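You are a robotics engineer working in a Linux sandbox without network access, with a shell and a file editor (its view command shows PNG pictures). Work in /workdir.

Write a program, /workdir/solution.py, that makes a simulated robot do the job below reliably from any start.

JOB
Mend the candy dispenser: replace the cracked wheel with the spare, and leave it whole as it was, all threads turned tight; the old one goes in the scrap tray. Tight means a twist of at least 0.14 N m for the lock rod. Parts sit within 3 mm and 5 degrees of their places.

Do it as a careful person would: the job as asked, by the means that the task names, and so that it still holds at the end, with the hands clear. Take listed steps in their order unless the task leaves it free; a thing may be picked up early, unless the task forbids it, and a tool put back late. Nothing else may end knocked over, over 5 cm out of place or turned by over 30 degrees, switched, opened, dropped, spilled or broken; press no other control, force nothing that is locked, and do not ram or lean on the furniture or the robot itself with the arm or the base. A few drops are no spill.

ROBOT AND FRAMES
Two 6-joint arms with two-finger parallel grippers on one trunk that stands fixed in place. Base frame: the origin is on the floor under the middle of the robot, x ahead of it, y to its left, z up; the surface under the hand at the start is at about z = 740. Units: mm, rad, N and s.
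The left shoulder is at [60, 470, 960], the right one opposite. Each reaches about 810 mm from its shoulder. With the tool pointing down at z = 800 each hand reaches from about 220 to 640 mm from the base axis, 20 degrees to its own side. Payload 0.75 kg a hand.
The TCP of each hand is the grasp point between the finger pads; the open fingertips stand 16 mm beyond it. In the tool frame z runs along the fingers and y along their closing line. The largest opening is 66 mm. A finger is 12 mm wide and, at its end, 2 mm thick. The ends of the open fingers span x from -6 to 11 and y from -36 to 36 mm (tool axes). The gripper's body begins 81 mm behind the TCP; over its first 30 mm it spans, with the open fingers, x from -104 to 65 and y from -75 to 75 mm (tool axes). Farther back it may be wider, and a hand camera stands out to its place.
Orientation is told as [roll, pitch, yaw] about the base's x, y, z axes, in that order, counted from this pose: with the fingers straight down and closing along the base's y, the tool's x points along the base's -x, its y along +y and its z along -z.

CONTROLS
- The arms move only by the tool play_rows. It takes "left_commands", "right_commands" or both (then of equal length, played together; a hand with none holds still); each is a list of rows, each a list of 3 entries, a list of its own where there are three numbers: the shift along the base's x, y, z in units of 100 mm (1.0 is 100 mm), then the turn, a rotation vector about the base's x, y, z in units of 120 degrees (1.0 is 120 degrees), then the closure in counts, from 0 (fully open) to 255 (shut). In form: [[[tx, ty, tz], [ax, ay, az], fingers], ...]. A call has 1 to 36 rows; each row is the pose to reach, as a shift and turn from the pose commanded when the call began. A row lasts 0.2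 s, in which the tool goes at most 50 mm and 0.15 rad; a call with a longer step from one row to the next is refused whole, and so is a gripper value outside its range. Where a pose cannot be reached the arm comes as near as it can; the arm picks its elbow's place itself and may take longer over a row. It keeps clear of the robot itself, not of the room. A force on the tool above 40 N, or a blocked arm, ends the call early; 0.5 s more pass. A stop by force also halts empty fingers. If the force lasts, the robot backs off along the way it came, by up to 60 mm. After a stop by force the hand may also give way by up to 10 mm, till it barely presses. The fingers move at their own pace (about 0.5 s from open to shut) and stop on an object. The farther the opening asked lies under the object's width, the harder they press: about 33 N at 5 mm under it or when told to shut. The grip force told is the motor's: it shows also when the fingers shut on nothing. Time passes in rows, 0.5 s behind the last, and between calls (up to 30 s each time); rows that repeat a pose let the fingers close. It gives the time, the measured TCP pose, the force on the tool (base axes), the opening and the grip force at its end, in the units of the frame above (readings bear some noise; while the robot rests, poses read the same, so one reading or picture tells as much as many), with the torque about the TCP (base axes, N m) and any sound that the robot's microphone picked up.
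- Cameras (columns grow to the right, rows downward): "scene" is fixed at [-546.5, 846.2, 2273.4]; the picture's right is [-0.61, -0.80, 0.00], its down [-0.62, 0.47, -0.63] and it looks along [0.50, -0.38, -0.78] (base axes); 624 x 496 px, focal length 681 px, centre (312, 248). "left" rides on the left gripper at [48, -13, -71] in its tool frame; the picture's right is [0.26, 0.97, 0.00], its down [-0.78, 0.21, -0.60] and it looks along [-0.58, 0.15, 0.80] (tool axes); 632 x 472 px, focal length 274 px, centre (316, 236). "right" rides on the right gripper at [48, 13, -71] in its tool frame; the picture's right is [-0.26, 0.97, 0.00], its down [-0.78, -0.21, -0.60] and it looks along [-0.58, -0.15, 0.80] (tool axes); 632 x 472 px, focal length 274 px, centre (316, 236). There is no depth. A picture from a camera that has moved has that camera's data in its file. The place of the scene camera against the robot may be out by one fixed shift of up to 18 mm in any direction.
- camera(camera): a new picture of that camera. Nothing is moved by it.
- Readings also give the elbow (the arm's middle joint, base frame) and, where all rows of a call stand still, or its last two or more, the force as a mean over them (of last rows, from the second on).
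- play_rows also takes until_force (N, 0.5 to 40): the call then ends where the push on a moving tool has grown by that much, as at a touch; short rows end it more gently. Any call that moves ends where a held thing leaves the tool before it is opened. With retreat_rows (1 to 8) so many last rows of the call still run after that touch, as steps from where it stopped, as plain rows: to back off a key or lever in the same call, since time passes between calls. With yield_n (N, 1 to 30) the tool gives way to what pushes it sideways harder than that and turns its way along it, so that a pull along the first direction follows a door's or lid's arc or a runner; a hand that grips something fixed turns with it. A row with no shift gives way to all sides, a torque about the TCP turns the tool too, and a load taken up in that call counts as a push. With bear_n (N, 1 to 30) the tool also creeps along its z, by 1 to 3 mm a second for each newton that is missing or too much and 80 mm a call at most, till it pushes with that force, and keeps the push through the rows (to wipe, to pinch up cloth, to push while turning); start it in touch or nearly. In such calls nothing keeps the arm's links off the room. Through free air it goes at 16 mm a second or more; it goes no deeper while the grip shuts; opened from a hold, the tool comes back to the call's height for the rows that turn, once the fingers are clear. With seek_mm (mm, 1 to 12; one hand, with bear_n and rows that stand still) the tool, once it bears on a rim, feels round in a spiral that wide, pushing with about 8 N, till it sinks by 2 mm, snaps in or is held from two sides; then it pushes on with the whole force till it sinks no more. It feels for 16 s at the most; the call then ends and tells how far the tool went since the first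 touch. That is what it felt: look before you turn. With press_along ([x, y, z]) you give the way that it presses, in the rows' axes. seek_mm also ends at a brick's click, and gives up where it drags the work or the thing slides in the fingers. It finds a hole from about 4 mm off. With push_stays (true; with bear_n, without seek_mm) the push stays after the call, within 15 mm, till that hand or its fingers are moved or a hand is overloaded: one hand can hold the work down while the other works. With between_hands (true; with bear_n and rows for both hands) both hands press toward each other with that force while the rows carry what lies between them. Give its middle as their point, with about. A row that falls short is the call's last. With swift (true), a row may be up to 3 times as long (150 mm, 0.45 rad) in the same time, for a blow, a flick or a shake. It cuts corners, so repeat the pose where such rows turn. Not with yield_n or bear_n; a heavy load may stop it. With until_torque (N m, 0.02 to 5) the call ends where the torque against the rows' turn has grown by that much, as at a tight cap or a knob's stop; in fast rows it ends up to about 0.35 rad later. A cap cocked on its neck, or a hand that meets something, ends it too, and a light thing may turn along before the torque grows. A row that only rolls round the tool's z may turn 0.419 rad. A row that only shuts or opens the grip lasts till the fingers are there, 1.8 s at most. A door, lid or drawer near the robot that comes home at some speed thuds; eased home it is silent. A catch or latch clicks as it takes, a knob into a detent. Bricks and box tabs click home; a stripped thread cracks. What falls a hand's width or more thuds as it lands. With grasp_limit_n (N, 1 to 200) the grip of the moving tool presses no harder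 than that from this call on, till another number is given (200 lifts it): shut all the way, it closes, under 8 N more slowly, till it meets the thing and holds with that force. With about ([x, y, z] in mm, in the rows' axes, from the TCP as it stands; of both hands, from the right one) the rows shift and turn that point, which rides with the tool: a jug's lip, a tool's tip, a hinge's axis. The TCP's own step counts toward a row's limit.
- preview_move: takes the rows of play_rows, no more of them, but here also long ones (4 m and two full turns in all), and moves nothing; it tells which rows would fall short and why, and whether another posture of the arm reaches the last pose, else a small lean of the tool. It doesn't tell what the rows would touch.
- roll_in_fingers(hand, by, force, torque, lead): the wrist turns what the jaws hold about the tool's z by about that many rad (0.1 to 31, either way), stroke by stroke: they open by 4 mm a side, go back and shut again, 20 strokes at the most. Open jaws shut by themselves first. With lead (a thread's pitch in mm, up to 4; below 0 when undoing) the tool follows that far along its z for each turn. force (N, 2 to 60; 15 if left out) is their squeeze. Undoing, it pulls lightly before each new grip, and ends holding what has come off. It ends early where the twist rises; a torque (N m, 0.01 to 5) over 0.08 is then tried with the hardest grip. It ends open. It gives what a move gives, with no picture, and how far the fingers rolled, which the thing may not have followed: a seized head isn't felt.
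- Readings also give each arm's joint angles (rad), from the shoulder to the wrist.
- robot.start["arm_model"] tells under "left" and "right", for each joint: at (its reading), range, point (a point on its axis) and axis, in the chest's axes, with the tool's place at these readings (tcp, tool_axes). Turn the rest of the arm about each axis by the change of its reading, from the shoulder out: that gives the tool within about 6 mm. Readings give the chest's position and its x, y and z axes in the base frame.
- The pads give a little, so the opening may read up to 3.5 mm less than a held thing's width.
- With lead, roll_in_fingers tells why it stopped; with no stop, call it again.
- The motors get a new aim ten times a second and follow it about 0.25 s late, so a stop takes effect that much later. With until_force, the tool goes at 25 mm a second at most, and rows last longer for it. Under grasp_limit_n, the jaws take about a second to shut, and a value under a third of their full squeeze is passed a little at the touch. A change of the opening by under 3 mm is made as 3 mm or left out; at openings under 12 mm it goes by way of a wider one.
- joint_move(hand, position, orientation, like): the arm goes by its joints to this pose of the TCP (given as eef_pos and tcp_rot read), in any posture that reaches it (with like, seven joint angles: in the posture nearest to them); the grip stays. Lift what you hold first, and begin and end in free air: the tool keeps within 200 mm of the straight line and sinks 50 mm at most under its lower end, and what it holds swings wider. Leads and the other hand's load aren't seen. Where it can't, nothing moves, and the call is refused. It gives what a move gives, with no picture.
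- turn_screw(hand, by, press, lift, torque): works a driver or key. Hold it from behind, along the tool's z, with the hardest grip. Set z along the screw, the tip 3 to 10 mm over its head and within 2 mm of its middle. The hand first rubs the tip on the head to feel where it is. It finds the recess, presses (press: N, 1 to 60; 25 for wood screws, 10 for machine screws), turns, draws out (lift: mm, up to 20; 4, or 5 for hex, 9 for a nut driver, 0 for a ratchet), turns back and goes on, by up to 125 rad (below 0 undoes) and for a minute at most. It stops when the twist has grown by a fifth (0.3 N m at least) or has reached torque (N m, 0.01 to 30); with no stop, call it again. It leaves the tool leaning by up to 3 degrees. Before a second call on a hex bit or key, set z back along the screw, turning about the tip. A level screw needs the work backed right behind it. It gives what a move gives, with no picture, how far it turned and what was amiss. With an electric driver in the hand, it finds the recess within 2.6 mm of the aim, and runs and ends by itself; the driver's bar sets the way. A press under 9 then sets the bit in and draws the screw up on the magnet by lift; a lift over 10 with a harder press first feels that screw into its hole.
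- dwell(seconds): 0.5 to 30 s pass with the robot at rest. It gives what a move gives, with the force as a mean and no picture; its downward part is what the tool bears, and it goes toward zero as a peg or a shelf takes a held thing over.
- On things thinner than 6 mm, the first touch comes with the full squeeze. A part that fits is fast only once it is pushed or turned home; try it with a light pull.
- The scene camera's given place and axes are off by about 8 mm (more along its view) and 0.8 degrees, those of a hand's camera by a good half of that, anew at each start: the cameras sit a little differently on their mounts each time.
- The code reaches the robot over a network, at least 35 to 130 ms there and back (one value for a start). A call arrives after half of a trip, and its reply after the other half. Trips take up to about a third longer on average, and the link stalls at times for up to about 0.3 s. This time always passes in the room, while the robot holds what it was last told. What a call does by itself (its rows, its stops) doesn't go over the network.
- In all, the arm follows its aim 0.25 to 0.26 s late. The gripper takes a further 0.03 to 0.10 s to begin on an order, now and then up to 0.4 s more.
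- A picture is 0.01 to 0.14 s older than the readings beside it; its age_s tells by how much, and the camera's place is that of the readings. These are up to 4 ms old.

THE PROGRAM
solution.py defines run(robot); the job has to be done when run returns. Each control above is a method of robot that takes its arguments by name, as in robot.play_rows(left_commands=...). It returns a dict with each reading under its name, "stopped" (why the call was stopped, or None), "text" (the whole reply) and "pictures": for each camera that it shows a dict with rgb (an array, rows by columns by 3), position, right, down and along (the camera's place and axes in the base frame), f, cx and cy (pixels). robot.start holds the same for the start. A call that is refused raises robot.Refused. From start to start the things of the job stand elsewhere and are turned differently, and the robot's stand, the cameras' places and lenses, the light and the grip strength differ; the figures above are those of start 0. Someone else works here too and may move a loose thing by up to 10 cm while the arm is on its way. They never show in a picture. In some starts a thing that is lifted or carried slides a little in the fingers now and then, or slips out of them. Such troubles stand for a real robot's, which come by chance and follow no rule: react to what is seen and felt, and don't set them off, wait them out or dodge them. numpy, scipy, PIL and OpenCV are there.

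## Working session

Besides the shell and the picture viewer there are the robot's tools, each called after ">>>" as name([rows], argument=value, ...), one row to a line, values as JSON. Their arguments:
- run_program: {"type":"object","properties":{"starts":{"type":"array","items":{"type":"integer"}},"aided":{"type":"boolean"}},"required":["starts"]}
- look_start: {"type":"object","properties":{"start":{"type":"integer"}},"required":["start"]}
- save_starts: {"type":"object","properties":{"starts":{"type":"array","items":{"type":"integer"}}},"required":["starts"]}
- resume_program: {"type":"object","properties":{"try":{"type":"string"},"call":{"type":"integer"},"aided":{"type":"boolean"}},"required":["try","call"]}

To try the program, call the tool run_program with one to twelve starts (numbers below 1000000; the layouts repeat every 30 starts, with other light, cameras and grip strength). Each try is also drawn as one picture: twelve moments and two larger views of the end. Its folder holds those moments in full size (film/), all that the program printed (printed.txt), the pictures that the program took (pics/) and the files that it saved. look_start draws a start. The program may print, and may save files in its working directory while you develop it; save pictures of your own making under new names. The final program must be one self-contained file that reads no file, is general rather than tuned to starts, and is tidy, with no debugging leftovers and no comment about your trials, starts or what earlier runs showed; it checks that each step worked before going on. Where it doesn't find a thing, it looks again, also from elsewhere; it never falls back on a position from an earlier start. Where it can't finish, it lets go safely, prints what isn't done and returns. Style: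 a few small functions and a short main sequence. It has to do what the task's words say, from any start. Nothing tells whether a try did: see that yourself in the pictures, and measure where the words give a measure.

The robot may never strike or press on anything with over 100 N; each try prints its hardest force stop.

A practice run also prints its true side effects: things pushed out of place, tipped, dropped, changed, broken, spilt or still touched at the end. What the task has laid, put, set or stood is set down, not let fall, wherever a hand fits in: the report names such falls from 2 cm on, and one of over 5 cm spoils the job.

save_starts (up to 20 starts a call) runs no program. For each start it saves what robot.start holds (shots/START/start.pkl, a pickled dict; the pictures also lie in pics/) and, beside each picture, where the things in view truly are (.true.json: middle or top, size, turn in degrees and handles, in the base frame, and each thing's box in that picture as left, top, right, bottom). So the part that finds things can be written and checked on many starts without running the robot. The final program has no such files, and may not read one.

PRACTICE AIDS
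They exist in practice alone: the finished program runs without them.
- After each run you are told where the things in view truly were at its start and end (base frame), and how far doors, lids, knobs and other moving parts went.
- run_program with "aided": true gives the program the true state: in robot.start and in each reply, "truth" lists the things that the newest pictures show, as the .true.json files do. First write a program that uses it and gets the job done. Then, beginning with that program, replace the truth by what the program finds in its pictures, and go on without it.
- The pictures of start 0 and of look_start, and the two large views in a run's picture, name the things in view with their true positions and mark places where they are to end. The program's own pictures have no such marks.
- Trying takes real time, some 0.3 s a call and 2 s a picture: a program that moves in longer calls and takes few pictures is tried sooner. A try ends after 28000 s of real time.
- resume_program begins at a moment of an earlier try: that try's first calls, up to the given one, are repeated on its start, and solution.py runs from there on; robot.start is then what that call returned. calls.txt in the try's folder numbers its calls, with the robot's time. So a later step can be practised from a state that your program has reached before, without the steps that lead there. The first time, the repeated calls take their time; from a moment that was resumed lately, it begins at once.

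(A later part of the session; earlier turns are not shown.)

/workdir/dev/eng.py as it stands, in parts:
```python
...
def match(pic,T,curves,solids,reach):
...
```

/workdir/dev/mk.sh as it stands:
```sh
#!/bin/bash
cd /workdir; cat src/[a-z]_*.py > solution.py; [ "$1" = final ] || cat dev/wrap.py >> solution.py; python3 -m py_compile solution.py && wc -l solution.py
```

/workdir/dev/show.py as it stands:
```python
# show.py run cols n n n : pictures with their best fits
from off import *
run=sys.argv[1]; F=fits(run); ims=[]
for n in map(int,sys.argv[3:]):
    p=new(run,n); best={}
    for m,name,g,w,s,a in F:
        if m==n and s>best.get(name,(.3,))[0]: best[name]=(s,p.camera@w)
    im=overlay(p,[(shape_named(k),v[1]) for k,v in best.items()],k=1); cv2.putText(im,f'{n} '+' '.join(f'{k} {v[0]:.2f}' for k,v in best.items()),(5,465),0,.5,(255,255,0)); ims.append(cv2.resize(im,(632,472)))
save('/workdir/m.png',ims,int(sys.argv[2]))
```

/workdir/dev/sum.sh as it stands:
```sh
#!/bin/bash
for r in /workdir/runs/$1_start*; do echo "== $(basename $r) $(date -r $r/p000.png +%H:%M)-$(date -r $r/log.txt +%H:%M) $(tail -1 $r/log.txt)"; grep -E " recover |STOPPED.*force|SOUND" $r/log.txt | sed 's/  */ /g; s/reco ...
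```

```bash
cd /workdir; cat > dev/margins.py <<'EOF'
import re,sys,glob,collections,numpy as np
R=collections.defaultdict(list)
for f in sorted(glob.glob('/workdir/runs/*/log.txt')):
    run=f.split('/')[-2]
    if run[:3] not in sys.argv[1:]: continue
    stack=[]; cur=None; best={}
    def flush():
        for k,v in best.items(): R[k].append(v)
        best.clear()
    for L in open(f):
        m=re.match(r'\s*\d+\s+[\d.]+ ( +)(\w+)(.*)',L)
        if not m: continue
        d,w,rest=len(m[1]),m[2],m[3]
        if w in 'survey locate glance pick set_down set_aside fetch scrap put_back knob_rise take_off_lid tighten_rod recover line_up enter sits_home'.split() and '->' not in rest:
            stack=[s for s in stack if s[0]<d]+[(d,w)]
        elif w=='PIC':
            flush(); stack=[s for s in stack if s[0]<d]; cur=(stack[-1][1],rest.split()[0])
        elif w=='fit' and cur[0]!='survey':
            m=re.match(r' (\w+) \(([\d.]+).* c(\S+)',rest); k=(cur[0],m[1]); v=(float(m[2]),float(m[3]),run[9:],cur[1])
            best[k]=max(best.get(k,v),v)
    flush()
for k,v in sorted(R.items()):
    print(f'{k[0]:9} {k[1]:12} n{len(v):3} med {np.median([x[0] for x in v]):.2f} |',' '.join(f'{a:.2f}({c}:{d})' for a,b,c,d in sorted(v)[:4]),'| c',' '.join(f'{b:.2f}' for a,b,c,d in sorted(v,key=lambda x:x[1])[:4]))
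EOF
python3 dev/margins.py 044 049 052
```

```text
enter     DISC_GREY    n 32 med 0.84 | 0.73(37:55) 0.73(38:47) 0.75(70:48) 0.79(68:44) | c 0.18 0.21 0.27 0.30
enter     GLOBE        n 32 med 0.70 | 0.57(63:51) 0.57(59:54) 0.57(70:55) 0.62(45:51) | c -0.18 -0.17 -0.13 -0.10
enter     LID          n 48 med 0.96 | 0.71(32:61) 0.73(61:58) 0.76(31:67) 0.76(59:61) | c 0.48 0.49 0.65 0.71
enter     WHEEL_WHITE  n 64 med 0.91 | 0.79(34:36) 0.83(33:40) 0.83(52:40) 0.84(33:41) | c 0.37 0.42 0.47 0.50
glance    DISC_BRIGHT  n 35 med 0.77 | 0.65(48:60) 0.70(70:60) 0.70(65:62) 0.70(64:60) | c 0.57 0.66 0.72 0.74
glance    LID          n 35 med 0.94 | 0.69(61:56) 0.76(31:65) 0.78(59:59) 0.82(32:59) | c 0.57 0.60 0.61 0.63
knob_rise KNOB         n149 med 1.00 | 0.90(36:61) 0.90(36:63) 0.90(64:65) 0.90(64:67) | c 0.73 0.75 0.77 0.78
knob_rise LID          n149 med 0.98 | 0.91(39:13) 0.91(70:67) 0.93(69:71) 0.93(69:67) | c 0.91 0.91 0.91 0.91
line_up   BASE         n 64 med 0.99 | 0.89(48:35) 0.91(61:35) 0.91(45:35) 0.92(40:35) | c 0.43 0.45 0.47 0.47
line_up   DISC_BRIGHT  n 32 med 0.89 | 0.80(40:50) 0.83(67:53) 0.84(46:50) 0.84(69:56) | c 0.95 0.96 0.97 0.97
line_up   DISC_GREY    n 32 med 0.84 | 0.74(67:46) 0.77(37:54) 0.78(61:43) 0.79(70:47) | c -0.09 -0.04 -0.04 -0.02
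line_up   GLOBE        n 32 med 0.70 | 0.56(63:50) 0.59(45:50) 0.60(36:50) 0.60(70:54) | c -0.41 -0.35 -0.26 -0.24
line_up   LID          n 35 med 0.95 | 0.71(32:60) 0.73(61:57) 0.75(59:60) 0.80(31:66) | c 0.49 0.49 0.64 0.71
line_up   WHEEL_WHITE  n 32 med 0.88 | 0.81(34:35) 0.82(32:38) 0.83(31:44) 0.83(43:41) | c 0.42 0.49 0.49 0.52
locate    BASE         n139 med 0.94 | 0.82(70:35) 0.83(70:23) 0.83(70:32) 0.84(48:23) | c 0.92 0.92 0.93 0.93
locate    DISC_BRIGHT  n203 med 0.89 | 0.76(51:47) 0.77(51:53) 0.78(39:50) 0.78(41:52) | c 0.81 0.83 0.84 0.86
locate    DISC_GREY    n 33 med 0.94 | 0.88(61:41) 0.90(70:45) 0.91(39:44) 0.91(66:41) | c 0.70 0.72 0.72 0.75
locate    GLOBE        n 40 med 0.78 | 0.54(72:21) 0.56(72:20) 0.69(49:51) 0.70(48:51) | c 0.12 0.19 0.45 0.47
locate    LID          n259 med 0.97 | 0.86(33:58) 0.86(50:57) 0.86(52:58) 0.86(63:54) | c 0.84 0.84 0.85 0.85
locate    SEATED_GLOBE n 67 med 0.82 | 0.70(48:56) 0.72(59:55) 0.72(59:17) 0.72(70:17) | c 0.31 0.32 0.33 0.33
locate    TRAY         n 80 med 1.00 | 0.80(65:26) 0.86(53:26) 0.94(44:30) 0.95(52:27) | c 0.91 0.91 0.98 0.98
locate    WHEEL_BRIGHT n 34 med 0.72 | 0.68(31:23) 0.68(70:23) 0.69(63:23) 0.69(48:23) | c 0.56 0.56 0.57 0.57
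locate    WHEEL_BROWN  n 80 med 0.90 | 0.80(66:31) 0.83(35:31) 0.83(40:31) 0.83(63:31) | c -0.24 -0.24 -0.24 0.20
locate    WHEEL_WHITE  n 84 med 0.81 | 0.70(41:40) 0.70(41:41) 0.74(51:39) 0.75(33:43) | c 0.86 0.86 0.87 0.87
pick      BASE         n 36 med 0.99 | 0.95(48:24) 0.97(63:24) 0.97(61:24) 0.97(70:24) | c 0.76 0.80 0.85 0.87
pick      DISC_BRIGHT  n 73 med 0.95 | 0.89(51:18) 0.90(67:18) 0.90(33:18) 0.91(61:21) | c 0.92 0.93 0.93 0.94
pick      DISC_GREY    n 33 med 0.94 | 0.86(70:46) 0.90(67:45) 0.90(50:42) 0.91(49:45) | c 0.61 0.67 0.68 0.70
pick      GLOBE        n 35 med 0.81 | 0.65(48:53) 0.70(52:53) 0.71(72:35) 0.71(45:49) | c 0.36 0.42 0.46 0.50
pick      LID          n 71 med 0.94 | 0.83(50:55) 0.84(50:58) 0.84(38:58) 0.84(52:59) | c 0.79 0.80 0.80 0.81
pick      SEATED_GLOBE n 35 med 0.78 | 0.66(63:18) 0.66(53:18) 0.72(65:18) 0.73(48:18) | c 0.16 0.17 0.18 0.21
pick      WHEEL_BRIGHT n 34 med 0.75 | 0.70(48:24) 0.71(51:24) 0.71(40:24) 0.71(31:24) | c 0.39 0.46 0.46 0.47
pick      WHEEL_BROWN  n 38 med 0.89 | 0.80(52:29) 0.82(44:28) 0.85(39:28) 0.85(66:28) | c 0.27 0.57 0.61 0.63
pick      WHEEL_WHITE  n 46 med 0.87 | 0.78(59:34) 0.78(35:34) 0.78(37:45) 0.78(69:40) | c 0.47 0.65 0.68 0.70
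put_back  DISC_BRIGHT  n 32 med 0.91 | 0.82(37:56) 0.84(54:45) 0.84(67:48) 0.85(51:45) | c 0.58 0.63 0.66 0.87
put_back  WHEEL_WHITE  n 34 med 0.75 | 0.68(68:38) 0.68(31:47) 0.69(37:46) 0.69(48:38) | c 0.62 0.65 0.71 0.71
recover   DISC_BRIGHT  n  4 med 0.93 | 0.90(72:19) 0.93(43:22) 0.93(69:22) 0.97(38:22) | c 0.97 1.00 1.00 1.00
recover   SEATED_GLOBE n  1 med 0.56 | 0.56(72:19) | c 0.14
set_down  DISC_GREY    n 35 med 0.91 | 0.79(51:22) 0.80(37:22) 0.83(54:22) 0.86(63:22) | c 0.67 0.74 0.75 0.76
set_down  GLOBE        n 35 med 0.82 | 0.75(61:19) 0.76(40:19) 0.76(41:19) 0.76(42:19) | c 0.25 0.29 0.30 0.30
set_down  LID          n 35 med 0.99 | 0.70(32:16) 0.72(61:16) 0.73(59:16) 0.73(31:16) | c 0.53 0.66 0.67 0.69
set_down  WHEEL_BROWN  n 68 med 0.83 | 0.71(33:33) 0.73(35:29) 0.74(31:38) 0.76(38:32) | c 0.42 0.43 0.43 0.50
set_down  WHEEL_WHITE  n 11 med 0.77 | 0.69(39:35) 0.70(59:35) 0.70(35:35) 0.71(65:38) | c -0.08 0.22 0.24 0.44
```

```bash
cd /workdir; for r in runs/052_*; do echo -n "$r: "; awk '/twist/{t=$0} /jaws 48/{if(t!=""){split(t,a,"mz "); split(a[2],b," "); s=s" "b[1]; t=""}} END{print s}' $r/log.txt; done; dev/mk.sh
```

```text
runs/052_start60:  0.03 0.06 0.04 0.02 0.0 0.0 0.02 0.04 0.06
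runs/052_start61:  -0.04 -0.06 -0.06 -0.04 -0.05 -0.08 -0.06 -0.05 0.06 0.07 0.05 0.03 0.07 0.03 0.07 0.49 0.56
runs/052_start62:  -0.04 -0.07 -0.07 -0.1 -0.03 -0.07 -0.04 -0.04
runs/052_start63:  -0.07 -0.04 -0.1 -0.03 -0.08 -0.07 -0.04 -0.05 0.06 -0.01 0.04 0.01 0.06 0.05 0.02 0.28 0.59
runs/052_start64:  -0.02 -0.02 -0.07 -0.05 -0.09 -0.08 -0.1 -0.05 0.07 0.05 0.11 0.1 0.05 0.1 0.07 0.09 0.51 0.66
runs/052_start65:  -0.07 -0.05 -0.05 -0.08 -0.07 -0.08 -0.06 -0.03 0.1 0.04 0.07 0.06 0.08 0.09 0.03 0.49 0.51
runs/052_start66:  -0.04 -0.04 -0.08 -0.02 -0.05 -0.08 -0.09 -0.03 0.05 0.04 0.04 0.01 0.01 0.06 0.08 0.55 0.59
runs/052_start67:  -0.09 -0.01 -0.09 -0.06 -0.07 -0.04 -0.07 -0.03 0.08 0.0 0.07 0.07 0.09 0.05 0.06 0.64 0.61
runs/052_start68:  -0.04 -0.07 -0.01 -0.05 -0.07 -0.04 -0.06 -0.04 0.1 0.06 0.05 0.08 0.07 0.07 0.05 0.48 0.55
runs/052_start69:  -0.05 -0.07 -0.02 -0.09 -0.02 -0.08 -0.04 -0.05 0.05 0.02 0.02 0.04 0.12 0.11 0.1 0.45 0.47
runs/052_start70:  -0.06 -0.06 -0.07 -0.06 -0.06 -0.05 -0.03 -0.04 0.06 0.08 0.04 0.04 0.06 0.06 0.1 0.44 0.54
runs/052_start72:  -0.1 -0.06 -0.1 -0.07 -0.06 -0.02 -0.07 0.0 0.09 0.05 0.11 0.12 0.05 0.08 0.05 0.32 0.57
1447 solution.py
```

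>>> run_program(starts=[60,62,71,73,74,75,76,77,78,79,80,81], aided=false)

```text
start 60: the program ran to its end; ended at 877 s after 417 calls; force stops 0; side effects: none; picture: runs/055_start60/film.png
truly, at the start (base frame, mm): candy dispenser base middle [297.0, 203.0, 802.0], turned -29.0 degrees; spare middle [267.0, -77.0, 751.0], turned 164.0 degrees; brush disc middle [302.0, 212.0, 843.0], turned -29.0 degrees; candy dispenser globe middle [302.0, 212.0, 876.0], turned -29.0 degrees; candy dispenser lid middle [302.0, 212.0, 926.0], turned -29.0 degrees; lock rod middle [302.0, 212.0, 908.0], turned -29.0 degrees; cracked wheel middle [302.0, 212.0, 821.0], turned -29.0 degrees; scrap tray top [462.0, -177.0, 744.0], turned -106.0 degrees; scrap tray middle [462.0, -177.0, 753.0], turned -106.0 degrees
truly, at the end (base frame, mm): candy dispenser base middle [297.0, 202.0, 802.0], turned -29.0 degrees; spare middle [303.0, 211.0, 821.0], turned -149.0 degrees; brush disc middle [313.0, 20.0, 749.0], turned -29.0 degrees; candy dispenser globe middle [310.0, 444.0, 782.0], turned -62.0 degrees; candy dispenser lid middle [310.0, 662.0, 754.0], turned 31.0 degrees; lock rod middle [309.0, 662.0, 790.0], turned 26.0 degrees; cracked wheel middle [463.0, -176.0, 755.0], turned -30.0 degrees; scrap tray top [462.0, -177.0, 744.0], turned -106.0 degrees; leaflet middle [561.0, 453.0, 873.0], turned -74.0 degrees
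Stopped, as the dispenser is no longer where it was. Not done: put back the brush disc, put back the globe, put back the lid, tighten the lock rod

start 62: the program ran to its end; ended at 913 s after 479 calls; force stops 0; side effects: none; picture: runs/055_start62/film.png
truly, at the start (base frame, mm): candy dispenser base middle [410.0, 57.0, 802.0], turned -113.0 degrees; spare middle [365.0, -156.0, 751.0], turned -28.0 degrees; brush disc middle [420.0, 53.0, 843.0], turned -113.0 degrees; candy dispenser globe middle [420.0, 53.0, 876.0], turned -113.0 degrees; candy dispenser lid middle [420.0, 53.0, 926.0], turned -113.0 degrees; lock rod middle [420.0, 53.0, 908.0], turned -113.0 degrees; leaflet middle [684.0, 212.0, 873.0], turned -107.0 degrees
truly, at the end (base frame, mm): candy dispenser base middle [408.0, 61.0, 802.0], turned -109.0 degrees; brush disc middle [419.0, 57.0, 843.0], turned -109.0 degrees; candy dispenser globe middle [418.0, 58.0, 876.0], turned -103.0 degrees; candy dispenser lid middle [418.0, 58.0, 926.0], turned -100.0 degrees; lock rod middle [418.0, 57.0, 908.0], turned 53.0 degrees; cracked wheel middle [461.0, -337.0, 755.0], turned 177.0 degrees; scrap tray top [457.0, -329.0, 744.0], turned -125.0 degrees; scrap tray middle [457.0, -329.0, 753.0], turned -125.0 degrees

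start 71: the program ran to its end; ended at 786 s after 435 calls; force stops 0; side effects: none; picture: runs/055_start71/film.png
truly, at the start (base frame, mm): candy dispenser base middle [392.0, 179.0, 802.0], turned -130.0 degrees; spare middle [335.0, -46.0, 751.0], turned -63.0 degrees; brush disc middle [401.0, 172.0, 843.0], turned -130.0 degrees; candy dispenser globe middle [401.0, 172.0, 876.0], turned -130.0 degrees; candy dispenser lid middle [401.0, 172.0, 926.0], turned -130.0 degrees; lock rod middle [401.0, 172.0, 908.0], turned -130.0 degrees; cracked wheel middle [401.0, 172.0, 821.0], turned -130.0 degrees; scrap tray top [516.0, -211.0, 744.0], turned -110.0 degrees; scrap tray middle [516.0, -211.0, 753.0], turned -110.0 degrees
truly, at the end (base frame, mm): candy dispenser base middle [392.0, 179.0, 802.0], turned -130.0 degrees; spare middle [401.0, 172.0, 821.0], turned -8.0 degrees; brush disc middle [400.0, 172.0, 843.0], turned -130.0 degrees; candy dispenser globe middle [401.0, 172.0, 876.0], turned -124.0 degrees; candy dispenser lid middle [401.0, 171.0, 926.0], turned -127.0 degrees; lock rod middle [401.0, 172.0, 908.0], turned -32.0 degrees; cracked wheel middle [514.0, -205.0, 755.0], turned -94.0 degrees; scrap tray top [515.0, -211.0, 744.0], turned -110.0 degrees

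start 73: the program ran to its end; ended at 832 s after 439 calls; force stops 0; side effects: none; picture: runs/055_start73/film.png
truly, at the start (base frame, mm): candy dispenser base middle [327.0, 176.0, 802.0], turned -98.0 degrees; spare middle [310.0, -113.0, 751.0], turned -127.0 degrees; brush disc middle [338.0, 174.0, 843.0], turned -98.0 degrees; candy dispenser globe middle [338.0, 174.0, 876.0], turned -98.0 degrees; candy dispenser lid middle [338.0, 174.0, 926.0], turned -98.0 degrees; lock rod middle [338.0, 174.0, 908.0], turned -98.0 degrees; cracked wheel middle [338.0, 174.0, 821.0], turned -98.0 degrees; scrap tray top [478.0, -278.0, 744.0], turned -61.0 degrees; scrap tray middle [478.0, -278.0, 753.0], turned -61.0 degrees
truly, at the end (base frame, mm): candy dispenser base middle [327.0, 176.0, 802.0], turned -98.0 degrees; brush disc middle [338.0, 174.0, 843.0], turned -98.0 degrees; candy dispenser globe middle [338.0, 174.0, 876.0], turned -102.0 degrees; candy dispenser lid middle [338.0, 174.0, 926.0], turned -96.0 degrees; lock rod middle [337.0, 174.0, 908.0], turned 12.0 degrees; cracked wheel middle [481.0, -284.0, 755.0], turned -166.0 degrees; scrap tray top [478.0, -278.0, 744.0], turned -61.0 degrees; scrap tray middle [478.0, -278.0, 753.0], turned -61.0 degrees

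start 74: the program ran to its end; ended at 819 s after 460 calls; force stops 0; side effects: none; picture: runs/055_start74/film.png
truly, at the start (base frame, mm): candy dispenser base middle [292.0, 224.0, 802.0], turned -105.0 degrees; spare middle [369.0, 36.0, 751.0], turned -170.0 degrees; brush disc middle [302.0, 221.0, 843.0], turned -105.0 degrees; candy dispenser globe middle [302.0, 221.0, 876.0], turned -105.0 degrees; candy dispenser lid middle [302.0, 221.0, 926.0], turned -105.0 degrees; lock rod middle [302.0, 221.0, 908.0], turned -105.0 degrees; cracked wheel middle [302.0, 221.0, 821.0], turned -105.0 degrees; scrap tray top [451.0, -151.0, 744.0], turned -68.0 degrees; scrap tray middle [451.0, -151.0, 753.0], turned -68.0 degrees
truly, at the end (base frame, mm): candy dispenser base middle [292.0, 224.0, 802.0], turned -106.0 degrees; brush disc middle [302.0, 221.0, 843.0], turned -106.0 degrees; candy dispenser globe middle [302.0, 221.0, 876.0], turned -102.0 degrees; candy dispenser lid middle [302.0, 221.0, 926.0], turned -106.0 degrees; lock rod middle [302.0, 221.0, 908.0], turned -14.0 degrees; cracked wheel middle [451.0, -151.0, 755.0], turned 173.0 degrees; scrap tray top [451.0, -151.0, 744.0], turned -68.0 degrees

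start 75: the program ran to its end; ended at 859 s after 460 calls; force stops 0; side effects: none; picture: runs/055_start75/film.png
truly, at the start (base frame, mm): candy dispenser base middle [402.0, 141.0, 802.0], turned -137.0 degrees; spare middle [349.0, -34.0, 751.0], turned -126.0 degrees; brush disc middle [410.0, 133.0, 843.0], turned -137.0 degrees; candy dispenser globe middle [410.0, 133.0, 876.0], turned -137.0 degrees; candy dispenser lid middle [410.0, 133.0, 926.0], turned -137.0 degrees; lock rod middle [410.0, 133.0, 908.0], turned -137.0 degrees; cracked wheel middle [410.0, 133.0, 821.0], turned -137.0 degrees; scrap tray top [513.0, -219.0, 744.0], turned -81.0 degrees; scrap tray middle [513.0, -219.0, 753.0], turned -81.0 degrees
truly, at the end (base frame, mm): candy dispenser base middle [402.0, 141.0, 802.0], turned -136.0 degrees; spare middle [410.0, 134.0, 821.0], turned -136.0 degrees; brush disc middle [410.0, 133.0, 843.0], turned -136.0 degrees; candy dispenser globe middle [411.0, 133.0, 876.0], turned -144.0 degrees; candy dispenser lid middle [410.0, 133.0, 926.0], turned -138.0 degrees; lock rod middle [410.0, 133.0, 908.0], turned -36.0 degrees; cracked wheel middle [516.0, -219.0, 755.0], turned 174.0 degrees; scrap tray top [513.0, -219.0, 744.0], turned -81.0 degrees

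start 76: the program ran to its end; ended at 864 s after 464 calls; force stops 0; side effects: none; picture: runs/055_start76/film.png
truly, at the start (base frame, mm): candy dispenser base middle [383.0, 72.0, 802.0], turned -84.0 degrees; spare middle [222.0, 15.0, 751.0], turned -135.0 degrees; brush disc middle [394.0, 73.0, 843.0], turned -84.0 degrees; candy dispenser globe middle [394.0, 73.0, 876.0], turned -84.0 degrees; candy dispenser lid middle [394.0, 73.0, 926.0], turned -84.0 degrees; lock rod middle [394.0, 73.0, 908.0], turned -84.0 degrees; cracked wheel middle [394.0, 73.0, 821.0], turned -84.0 degrees; scrap tray top [352.0, -244.0, 744.0], turned -117.0 degrees; leaflet middle [638.0, 120.0, 873.0], turned -80.0 degrees; scrap tray middle [352.0, -244.0, 753.0], turned -117.0 degrees
truly, at the end (base frame, mm): candy dispenser base middle [383.0, 73.0, 802.0], turned -84.0 degrees; brush disc middle [395.0, 74.0, 843.0], turned -83.0 degrees; candy dispenser globe middle [395.0, 73.0, 876.0], turned -80.0 degrees; candy dispenser lid middle [394.0, 73.0, 926.0], turned -91.0 degrees; lock rod middle [394.0, 74.0, 908.0], turned 22.0 degrees; cracked wheel middle [352.0, -244.0, 755.0], turned -71.0 degrees; scrap tray top [352.0, -244.0, 744.0], turned -117.0 degrees; scrap tray middle [352.0, -244.0, 753.0], turned -117.0 degrees

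start 77: the program ran to its end; ended at 730 s after 416 calls; force stops 0; side effects: none; picture: runs/055_start77/film.png
truly, at the start (base frame, mm): candy dispenser base middle [427.0, 244.0, 802.0], turned -49.0 degrees; spare middle [385.0, 25.0, 751.0], turned -30.0 degrees; brush disc middle [435.0, 251.0, 843.0], turned -49.0 degrees; candy dispenser globe middle [435.0, 251.0, 876.0], turned -49.0 degrees; candy dispenser lid middle [435.0, 251.0, 926.0], turned -49.0 degrees; lock rod middle [435.0, 251.0, 908.0], turned -49.0 degrees; cracked wheel middle [435.0, 251.0, 821.0], turned -49.0 degrees; scrap tray top [490.0, -186.0, 744.0], turned -109.0 degrees; scrap tray middle [490.0, -186.0, 753.0], turned -109.0 degrees
truly, at the end (base frame, mm): candy dispenser base middle [427.0, 244.0, 802.0], turned -49.0 degrees; spare middle [435.0, 251.0, 821.0], turned -48.0 degrees; brush disc middle [435.0, 252.0, 843.0], turned -48.0 degrees; candy dispenser globe middle [435.0, 251.0, 876.0], turned -56.0 degrees; candy dispenser lid middle [435.0, 252.0, 926.0], turned -50.0 degrees; lock rod middle [435.0, 251.0, 908.0], turned 60.0 degrees; cracked wheel middle [492.0, -186.0, 755.0], turned 176.0 degrees; scrap tray top [490.0, -186.0, 744.0], turned -109.0 degrees

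start 78: the program ran to its end; ended at 900 s after 479 calls; force stops 0; side effects: none; picture: runs/055_start78/film.png
truly, at the start (base frame, mm): candy dispenser base middle [397.0, 108.0, 802.0], turned -86.0 degrees; spare middle [353.0, -45.0, 751.0], turned 72.0 degrees; brush disc middle [408.0, 108.0, 843.0], turned -86.0 degrees; candy dispenser globe middle [408.0, 108.0, 876.0], turned -86.0 degrees; candy dispenser lid middle [408.0, 108.0, 926.0], turned -86.0 degrees; lock rod middle [408.0, 108.0, 908.0], turned -86.0 degrees; scrap tray top [382.0, -209.0, 744.0], turned -85.0 degrees; scrap tray middle [382.0, -209.0, 753.0], turned -85.0 degrees; leaflet middle [670.0, 296.0, 873.0], turned -81.0 degrees
truly, at the end (base frame, mm): candy dispenser base middle [394.0, 113.0, 802.0], turned -92.0 degrees; brush disc middle [405.0, 113.0, 843.0], turned -86.0 degrees; candy dispenser globe middle [405.0, 113.0, 876.0], turned -78.0 degrees; candy dispenser lid middle [405.0, 113.0, 926.0], turned -91.0 degrees; lock rod middle [405.0, 113.0, 908.0], turned 94.0 degrees; cracked wheel middle [384.0, -207.0, 755.0], turned 154.0 degrees; scrap tray top [382.0, -209.0, 744.0], turned -85.0 degrees; scrap tray middle [382.0, -209.0, 753.0], turned -85.0 degrees

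start 79: the program ran to its end; ended at 905 s after 474 calls; force stops 0; side effects: none; picture: runs/055_start79/film.png
truly, at the start (base frame, mm): candy dispenser base middle [283.0, 243.0, 802.0], turned -110.0 degrees; spare middle [312.0, -77.0, 751.0], turned 62.0 degrees; brush disc middle [293.0, 240.0, 843.0], turned -110.0 degrees; candy dispenser globe middle [293.0, 240.0, 876.0], turned -110.0 degrees; candy dispenser lid middle [293.0, 240.0, 926.0], turned -110.0 degrees; lock rod middle [293.0, 240.0, 908.0], turned -110.0 degrees; cracked wheel middle [293.0, 240.0, 821.0], turned -110.0 degrees; scrap tray top [506.0, -98.0, 744.0], turned -107.0 degrees
truly, at the end (base frame, mm): candy dispenser base middle [284.0, 243.0, 802.0], turned -110.0 degrees; spare middle [294.0, 239.0, 821.0], turned 132.0 degrees; brush disc middle [294.0, 240.0, 843.0], turned -110.0 degrees; candy dispenser globe middle [294.0, 239.0, 876.0], turned -107.0 degrees; candy dispenser lid middle [294.0, 239.0, 926.0], turned -117.0 degrees; lock rod middle [294.0, 240.0, 908.0], turned -16.0 degrees; cracked wheel middle [508.0, -98.0, 755.0], turned 163.0 degrees; scrap tray top [506.0, -98.0, 744.0], turned -107.0 degrees

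start 80: the program ran to its end; ended at 770 s after 428 calls; force stops 0; side effects: none; picture: runs/055_start80/film.png
truly, at the start (base frame, mm): candy dispenser base middle [416.0, 195.0, 802.0], turned -83.0 degrees; spare middle [222.0, 53.0, 751.0], turned -68.0 degrees; brush disc middle [427.0, 196.0, 843.0], turned -83.0 degrees; candy dispenser globe middle [427.0, 196.0, 876.0], turned -83.0 degrees; candy dispenser lid middle [427.0, 196.0, 926.0], turned -83.0 degrees; lock rod middle [427.0, 196.0, 908.0], turned -83.0 degrees; cracked wheel middle [427.0, 196.0, 821.0], turned -83.0 degrees; scrap tray top [389.0, -181.0, 744.0], turned -120.0 degrees; scrap tray middle [389.0, -181.0, 753.0], turned -120.0 degrees; leaflet middle [668.0, 274.0, 873.0], turned -89.0 degrees
truly, at the end (base frame, mm): candy dispenser base middle [416.0, 195.0, 802.0], turned -82.0 degrees; candy dispenser globe middle [428.0, 196.0, 876.0], turned -81.0 degrees; candy dispenser lid middle [427.0, 196.0, 926.0], turned -85.0 degrees; lock rod middle [427.0, 196.0, 908.0], turned 10.0 degrees; cracked wheel middle [395.0, -184.0, 755.0], turned -108.0 degrees; scrap tray top [390.0, -181.0, 744.0], turned -120.0 degrees

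start 81: the program ran to its end; ended at 819 s after 438 calls; force stops 0; side effects: none; picture: runs/055_start81/film.png
truly, at the start (base frame, mm): candy dispenser base middle [324.0, 127.0, 802.0], turned -136.0 degrees; spare middle [262.0, -67.0, 751.0], turned -18.0 degrees; brush disc middle [331.0, 119.0, 843.0], turned -136.0 degrees; candy dispenser globe middle [331.0, 119.0, 876.0], turned -136.0 degrees; candy dispenser lid middle [331.0, 119.0, 926.0], turned -136.0 degrees; lock rod middle [331.0, 119.0, 908.0], turned -136.0 degrees; cracked wheel middle [331.0, 119.0, 821.0], turned -136.0 degrees; scrap tray top [498.0, -237.0, 744.0], turned -92.0 degrees; scrap tray middle [498.0, -237.0, 753.0], turned -92.0 degrees
truly, at the end (base frame, mm): candy dispenser base middle [324.0, 128.0, 802.0], turned -135.0 degrees; candy dispenser globe middle [332.0, 119.0, 876.0], turned -135.0 degrees; candy dispenser lid middle [331.0, 120.0, 926.0], turned -135.0 degrees; lock rod middle [331.0, 120.0, 908.0], turned -46.0 degrees; cracked wheel middle [501.0, -237.0, 755.0], turned -45.0 degrees; scrap tray top [498.0, -237.0, 744.0], turned -92.0 degrees
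```

```bash
cd /workdir; dev/sum.sh 055 4 | cut -c1-260; grep -A9 "line_up" runs/055_start60/log.txt | sed -n 1,32p | cut -c1-150; echo; grep "DISC_\|sits_home\|put_back" runs/055_start78/log.txt | grep -v "(0\.[4567]" | uniq | cut -c1-150
```

```text
== 055_start60 22:14-22:31 417  876.8  END cpu 27.358299574
223 455.4 the dispenser is no longer where it was ;243 499.2 the dispenser is no longer where it was ;263 543.4 the dispenser is no longer where it was ;284 590.1 the dispenser is no longer where it was ;
== 055_start62 22:14-22:35 479  913.2  END cpu 26.42865331

== 055_start71 22:14-22:33 435  785.7  END cpu 26.125631608

== 055_start73 22:14-22:33 439  831.5  END cpu 27.970370515000003

== 055_start74 22:14-22:34 460  818.8  END cpu 24.091210879000002

== 055_start75 22:14-22:34 460  858.8  END cpu 27.397010696
217 457.4 the spare wheel does not sit right ;
== 055_start76 22:14-22:34 464  863.5  END cpu 28.159977749
170 358.6 the cracked wheel is no longer where it was ;
== 055_start77 22:15-22:32 416  730.2  END cpu 24.683736643

== 055_start78 22:15-22:35 479  900.2  END cpu 26.731160375
165 333.8 the cracked wheel is no longer where it was ;194 418.2 the fingers missed the cracked wheel ;
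== 055_start79 22:14-22:36 474  905.2  END cpu 27.303231301
306 644.5 the lid does not sit right ;
== 055_start80 22:14-22:32 428  770.5  END cpu 25.863448148

== 055_start81 22:15-22:33 438  818.6  END cpu 27.659822101

194  402.8   line_up  left [289.9 210.8 810. ][0. 0.]y90.7 
195  410.3    go 28 [284.3 177.9 912.9][ 0.8 -0.8]y-21.2 miss [ 1.3 -2.   2. ] F5
196  410.3    PIC 35 left [284.3 177.9 912.9][ 0.8 -0.8]y-21.2 err [ 0.1  0.2 -0.7  3.  -0.6] 2.2
196  410.3     fit WHEEL_WHITE (0.79 [279.6 179.7 884.7][-0.3  0.1]y91.3) d [-0.8 -1.2  0.5] c0.33
196  410.3     fit BASE (1.00 [290.3 211.2 740.4][ 0. -0.]y-29.5) d [0.5 0.3 0.4] c0.36
196  410.3   enter left [290.3 211.2 810. ][0. 0.]y90.7 54 
197  412.7    go 5 [295.9 208.1 909.8][ 0.6 -0.8]y-21.9 miss [ 0.7 -1.3 -0.4] F13
198  412.7    PIC 36 left [295.9 208.1 909.8][ 0.6 -0.8]y-21.9 err [ 0.1  0.2 -0.7  3.  -0.6] 2.2
198  412.7     fit WHEEL_WHITE (0.86 [291.1 209.9 881.7][-0.1  0.2]y90.7) d [-0.  -0.1  0. ] c0.16
199  414.8    go 4 [295.8 208.7 896.6][ 0.6 -0.9]y-21.9 miss [ 0.6 -0.7  0.5] F6
--
221  448.6   line_up  left [289.7 210.7 834. ][0. 0.]y-29.4 
222  455.4    go 26 [267.7 189.6 904.6][0.  0.2]y-51.6 miss [ 0.1 -0.6  0.4] F6
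223  455.4    PIC 43 left [267.7 189.6 904.6][0.  0.2]y-51.6 err [ 0.1  0.4 -0.8  2.9 -0.6] 3.1
223  455.4     fit DISC_GREY (0.83 [266.3 191.6 882.9][-0.2  0.1]y-29.1) d [0.  0.1 0.4] c0.06
223  455.4     fit BASE (0.00 [289.7 210.7 740. ][0. 0.]y-29.5) d [0. 0. 0.] c0.30
223  455.4    TROUBLE the dispenser is no longer where it was
223  455.4  recover  the dispenser is no longer where it was 
224  457.6   go 4 [267.9 189.6 924.3][-0.2  0.1]y-51.7 miss [ 0.2  0.  -0.2] F9
224  457.6   set_down  left [300.  20. 740.][0. 0.]y-29.2 {'anyhow': True}
225  463.2    go 21 [302.8  18.5 821.5][-0.1 -0.1]y-51.4 miss [ 1.3  0.5 -0.2] F6
--
241  492.6   line_up  left [289.4 211.1 834. ][0. 0.]y-29.5 
242  499.2    go 25 [260.6 200.9 901.9][ 0.3 -0.1]y-74.9 miss [-0.4  0.1 -0.8] F6
243  499.2    PIC 48 left [260.6 200.9 901.9][ 0.3 -0.1]y-74.9 err [ 0.1  0.2 -0.8  3.  -0.5] 2.8
243  499.2     fit DISC_GREY (0.89 [260.  203.7 881.1][-0.1 -0. ]y-29.8) d [-0.3  0.7 -0.1] c-0.01
243  499.2     fit BASE (0.00 [289.6 210.8 740. ][0. 0.]y-29.5) d [0. 0. 0.] c0.30
243  499.2    TROUBLE the dispenser is no longer where it was
243  499.2  recover  the dispenser is no longer where it was 
244  501.3   go 4 [260.7 201.3 921.8][ 0.3 -0.1]y-74.8 miss [ 0.1  0.3 -0.1] F9
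244  501.3   set_down  left [300. -20. 740.][0. 0.]y-29.7 {'anyhow': True}
245  507.3    go 23 [299.6 -23.6 820.4][ 0.1 -0.1]y-75.0 miss [-1.1 -0.9 -0.4] F6

116  222.4     fit DISC_BRIGHT (0.94 [411.8 116.8 833.8][ 0.6 -0.1]y-84.8) d [-0.4  0.2 -0.2] c0.96
118  225.9     fit DISC_BRIGHT (0.95 [412.3 116.6 833.7][0.3 0. ]y-84.7) d [ 0.3 -0.1 -0.3] c0.97
131  252.9     fit DISC_BRIGHT (0.91 [412.3 116.9 833.6][ 0.2 -0.1]y-84.7) d [-0.1  0.3 -0.4] c0.99
133  256.4     fit DISC_BRIGHT (0.96 [412.5 116.8 833.4][ 0.1 -0. ]y-84.8) d [ 0.1 -0.1 -0.6] c0.96
138  267.3     fit DISC_GREY (0.91 [459.7 318.7 798.6][-0.1  0. ]y-114.7) d [-0.2  0.1  0.2] c0.71
220  479.4  put_back  spare wheel 
258  557.4   sits_home  spare wheel 
258  557.4   sits_home -> True
258  557.4  put_back  brush disc 
262  564.1      fit DISC_GREY (0.97 [459.2 319.7 739.8][ 0.8 -0. ]y-114.8) d [-0.6  0.2 -0.2] c0.81
264  570.0      fit DISC_GREY (0.96 [460.3 319.2 739.7][0.2 0.2]y-114.4) d [ 0.6 -0.4 -0.3] c0.83
271  584.6     fit DISC_GREY (0.81 [382.2 108.1 881. ][ 0.1 -0.2]y-84.9) d [-0.5  0.4  0.3] c0.00
273  586.6     fit DISC_GREY (0.84 [407.6 121.8 881.1][0.3 0.1]y-83.9) d [0. 0. 0.] c0.52
279  596.3    fit DISC_BRIGHT (0.91 [408.6 122.4 839.9][0.2 0.1]y-83.9) d [-0. -0.  0.] c0.84
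286  606.8     fit DISC_BRIGHT (0.89 [409.6 122.1 834. ][0.1 0.2]y-83.6) d [ 0.9 -0.  -0. ] c0.99
286  606.8   sits_home  brush disc 
286  606.8   sits_home -> True
286  606.8  put_back  globe 
288  609.9     fit DISC_BRIGHT (0.84 [409.7 122.1 834.2][-0.  0.]y-83.9) d [-0.1  0.1  0.2] c0.98
297  629.6     fit DISC_BRIGHT (0.91 [410.1 120.9 834.2][ 0.1 -0. ]y-83.4) d [ 0.4 -1.3  0.2] c0.98
308  646.1     fit DISC_BRIGHT (0.91 [409.7 122.1 834.2][ 0.4 -0.1]y-83.5) d [-0.4  1.2  0.2] c0.96
308  646.1   sits_home  globe 
308  646.1   sits_home -> True
308  646.1  put_back  lid 
310  649.3     fit DISC_BRIGHT (0.87 [409.9 122.1 833.8][ 0.2 -0. ]y-83.5) d [ 0.1 -0.1 -0.2] c0.89
346  716.8   sits_home  lid 
349  719.9   sits_home -> True
```

```bash
cd /workdir; grep "fit BASE" runs/055_start78/log.txt | uniq | cut -c1-120; awk '$1>=228 && $1<=258' runs/055_start78/log.txt | grep -v "(0\.[456]" | uniq | cut -c1-150; cd dev; python3 show.py 055_start78 3 22 23 24 $(grep PIC ../runs/055_start78/log.txt | awk '$1>=221 && $1<=258{print $4}' | sed -n '1p;5p;$p')
```

```text
146  283.4      fit BASE (0.95 [412.9 116.8 739.5][-0.2  0.1]y-84.8) d [ 0.6 -0.4 -0.5] c0.93
148  287.0      fit BASE (0.99 [412.1 117.4 740.2][ 0.1 -0.1]y-84.8) d [-0.3  0.5  0.2] c0.86
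225  495.3     fit BASE (0.97 [409.5 121.3 739.7][-0.2 -0. ]y-84.8) d [-2.7 -1.  -0.3] c0.93
241  532.8     fit BASE (0.97 [408.9 121.7 740.5][-0.  0.]y-85.0) d [ 0.2 -0.1  0.5] c0.60
258  557.4     fit BASE (0.97 [408.9 121.7 739.7][-0.1  0. ]y-85.0) d [ 0.1  0.  -0.3] c0.94
260  560.0     fit BASE (1.00 [408.5 121.8 739.9][0.  0.1]y-84.5) d [-0.  -0.3 -0.1] c0.93
271  584.6     fit BASE (1.00 [408.8 122.  740.3][-0.  0.]y-83.9) d [-0.5  0.1  0.3] c0.52
228  506.4     go 28 [357.3 -35.3 795.9][0.  0.1]y155.6 miss [-0.2 -0.3 -1.4] F5
229  506.4     PIC 41 left [357.3 -35.3 795.9][0.  0.1]y155.6 err [-0.1  0.2  3.   0.3  2.5] 0.4
229  506.4      fit WHEEL_WHITE (0.89 [360.2 -36.3 739.7][ 0.4 -0.2]y-47.4) d [-0.2  0.  -0.3] c0.80
229  506.4      fit WHEEL_WHITE (0.89 [360.2 -36.3 739.7][ 0.4 -0.2]y-47.3) d [-0.2  0.  -0.3] c0.80
230  507.9     jaws 41.3 41.6 [356.8 -34.4 793.3][0.  0.2]y155.5 F9
231  510.2     go 6 [358.3 -36.5 767.5][ 0.3 -0.1]y155.6 miss [ 0.6 -1.4  1.6] F19
232  512.0     go 3 [357.1 -36.7 781.3][-0.2  0.2]y155.2 miss [-0.7 -1.5  0.4] F6
233  513.9     go 4 [355.8 -34.9 764.3][-0.4  0.4]y155.1 miss [-1.9  0.2 -1.6] F16
234  515.9     go 4 [356.9 -36.8 783.7][-0.3  0. ]y155.1 miss [-0.9 -1.6  2.8] F23
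235  518.0     go 5 [356.1 -35.6 763.9][-0.4  0.1]y155.2 miss [-1.6 -0.5 -2. ] F20
236  520.0     go 4 [356.4 -36.  779.5][-0.3 -0.1]y155.1 miss [-1.4 -0.8 -1.4] F9
237  521.9     go 4 [356.4 -34.7 765.2][-0.3  0.2]y155.1 miss [-1.3  0.4 -0.7] F6
238  523.2     jaws 0 22.6 [356.6 -35.4 766.7][-0.3  0.1]y155.1 F13
238  523.2   fetch -> [409.1 121.2 810. ][0. 0.]y154.9
238  523.2   line_up  left [409.1 121.2 810. ][0. 0.]y154.9 
240  532.8    go 38 [410.7  91.6 907.7][0.1 0.2]y-2.9 miss [-0.5 -0.9 -1. ] F19
241  532.8    PIC 42 left [410.7  91.6 907.7][0.1 0.2]y-2.9 err [-0.2  0.3  3.   0.3  2.6] -0.1
241  532.8     fit WHEEL_WHITE (0.80 [406.6  91.9 882.4][-0.2 -0.2]y154.6) d [-0.3  0.8  1.5] c0.70
241  532.8     fit BASE (0.97 [408.9 121.7 740.5][-0.  0.]y-85.0) d [ 0.2 -0.1  0.5] c0.60
241  532.8   enter left [408.8 121.7 810. ][0. 0.]y154.8 54 
242  534.8    go 5 [412.4 120.4 906.3][0.1 0.3]y-2.8 miss [-0.6 -1.2 -1. ] F18
243  534.8    PIC 43 left [412.4 120.4 906.3][0.1 0.3]y-2.8 err [-0.2  0.3  3.   0.3  2.6] -0.1
243  534.8     fit WHEEL_WHITE (0.86 [408.2 120.7 881. ][-0.2 -0.2]y154.6) d [-0. -0. -0.] c0.73
244  536.9    go 4 [412.8 120.7 894.4][-0.   0.1]y-2.9 miss [-0.3 -0.8  1. ] F5
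245  538.8    go 5 [413.1 121.5 882.2][-0.   0.1]y-3.1 miss [ 0.  -0.   1.9] F4
245  538.8   enter left [408.8 121.7 810. ][0. 0.]y154.8 23 
246  540.4    go 3 [413.6 120.9 877.7][-0.2  0.1]y-3.1 miss [ 0.5 -0.7  1.4] F3
247  540.4    PIC 44 left [413.6 120.9 877.7][-0.2  0.1]y-3.1 err [-0.2  0.3  3.   0.3  2.6] -0.1
247  540.4     fit WHEEL_WHITE (0.87 [409.3 121.1 852.4][ 0.1 -0.1]y154.4) d [-0.  0.  0.] c0.76
248  542.3    go 4 [413.4 121.2 864. ][-0.   0.2]y-3.2 miss [ 0.3 -0.4  1.7] F4
249  544.2    go 5 [413.3 122.4 849.6][-0.  0.]y-3.3 miss [0.2 0.8 0.3] F4
250  546.0   go 4 [413.4 122.  840.3][-0.1 -0. ]y-3.3 miss [0.3 0.4 0. ] F5
251  546.0   PIC 45 left [413.4 122.  840.3][-0.1 -0. ]y-3.3 err [-0.2  0.3  3.   0.3  2.6] -0.1
251  546.0    fit WHEEL_WHITE (0.75 [409.1 122.2 815.1][0.3 0.2]y154.2) d [-0.1  0.   0. ] c0.88
252  547.9   go 4 [413.8 121.6 834.9][ 0.1 -0.3]y-3.4 miss [0.8 0.2 3.6] F16
253  549.2   jaws 41.3 41.6 [413.6 121.7 834.6][ 0.1 -0.3]y-3.5 F3
254  551.4   go 5 [414.1 121.  867.5][-0.  -0.2]y-3.2 miss [ 0.5 -0.9  0.8] F8
254  551.4   locate  left spare wheel 
255  555.3    go 14 [392.5 139.5 941.1][0.2 0. ]y-44.7 miss [1.4 0.1 0.1] F14
256  556.7    jaws 66.0 65.7 [391.8 140.1 940.4][0.1 0.1]y-44.9 F3
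257  557.4    jump left [391.8 140.1 940.4][0.1 0.1]y-44.9 miss [ 0.7  0.7 -0.6] 
258  557.4    PIC 46 left [391.8 140.1 940.4][0.1 0.1]y-44.9 err [-0.2  0.3  3.   0.3  2.6] -0.1
258  557.4     fit BASE (0.97 [408.9 121.7 739.7][-0.1  0. ]y-85.0) d [ 0.1  0.  -0.3] c0.94
258  557.4     fit WHEEL_WHITE (0.83 [409.  122.1 809.9][-0.1  0. ]y155.3) d [ 0.5 -0.1 -0.1] c0.92
258  557.4   sits_home  spare wheel 
258  557.4   sits_home -> True
258  557.4  put_back  brush disc 
258  557.4   locate  left dispenser 
```

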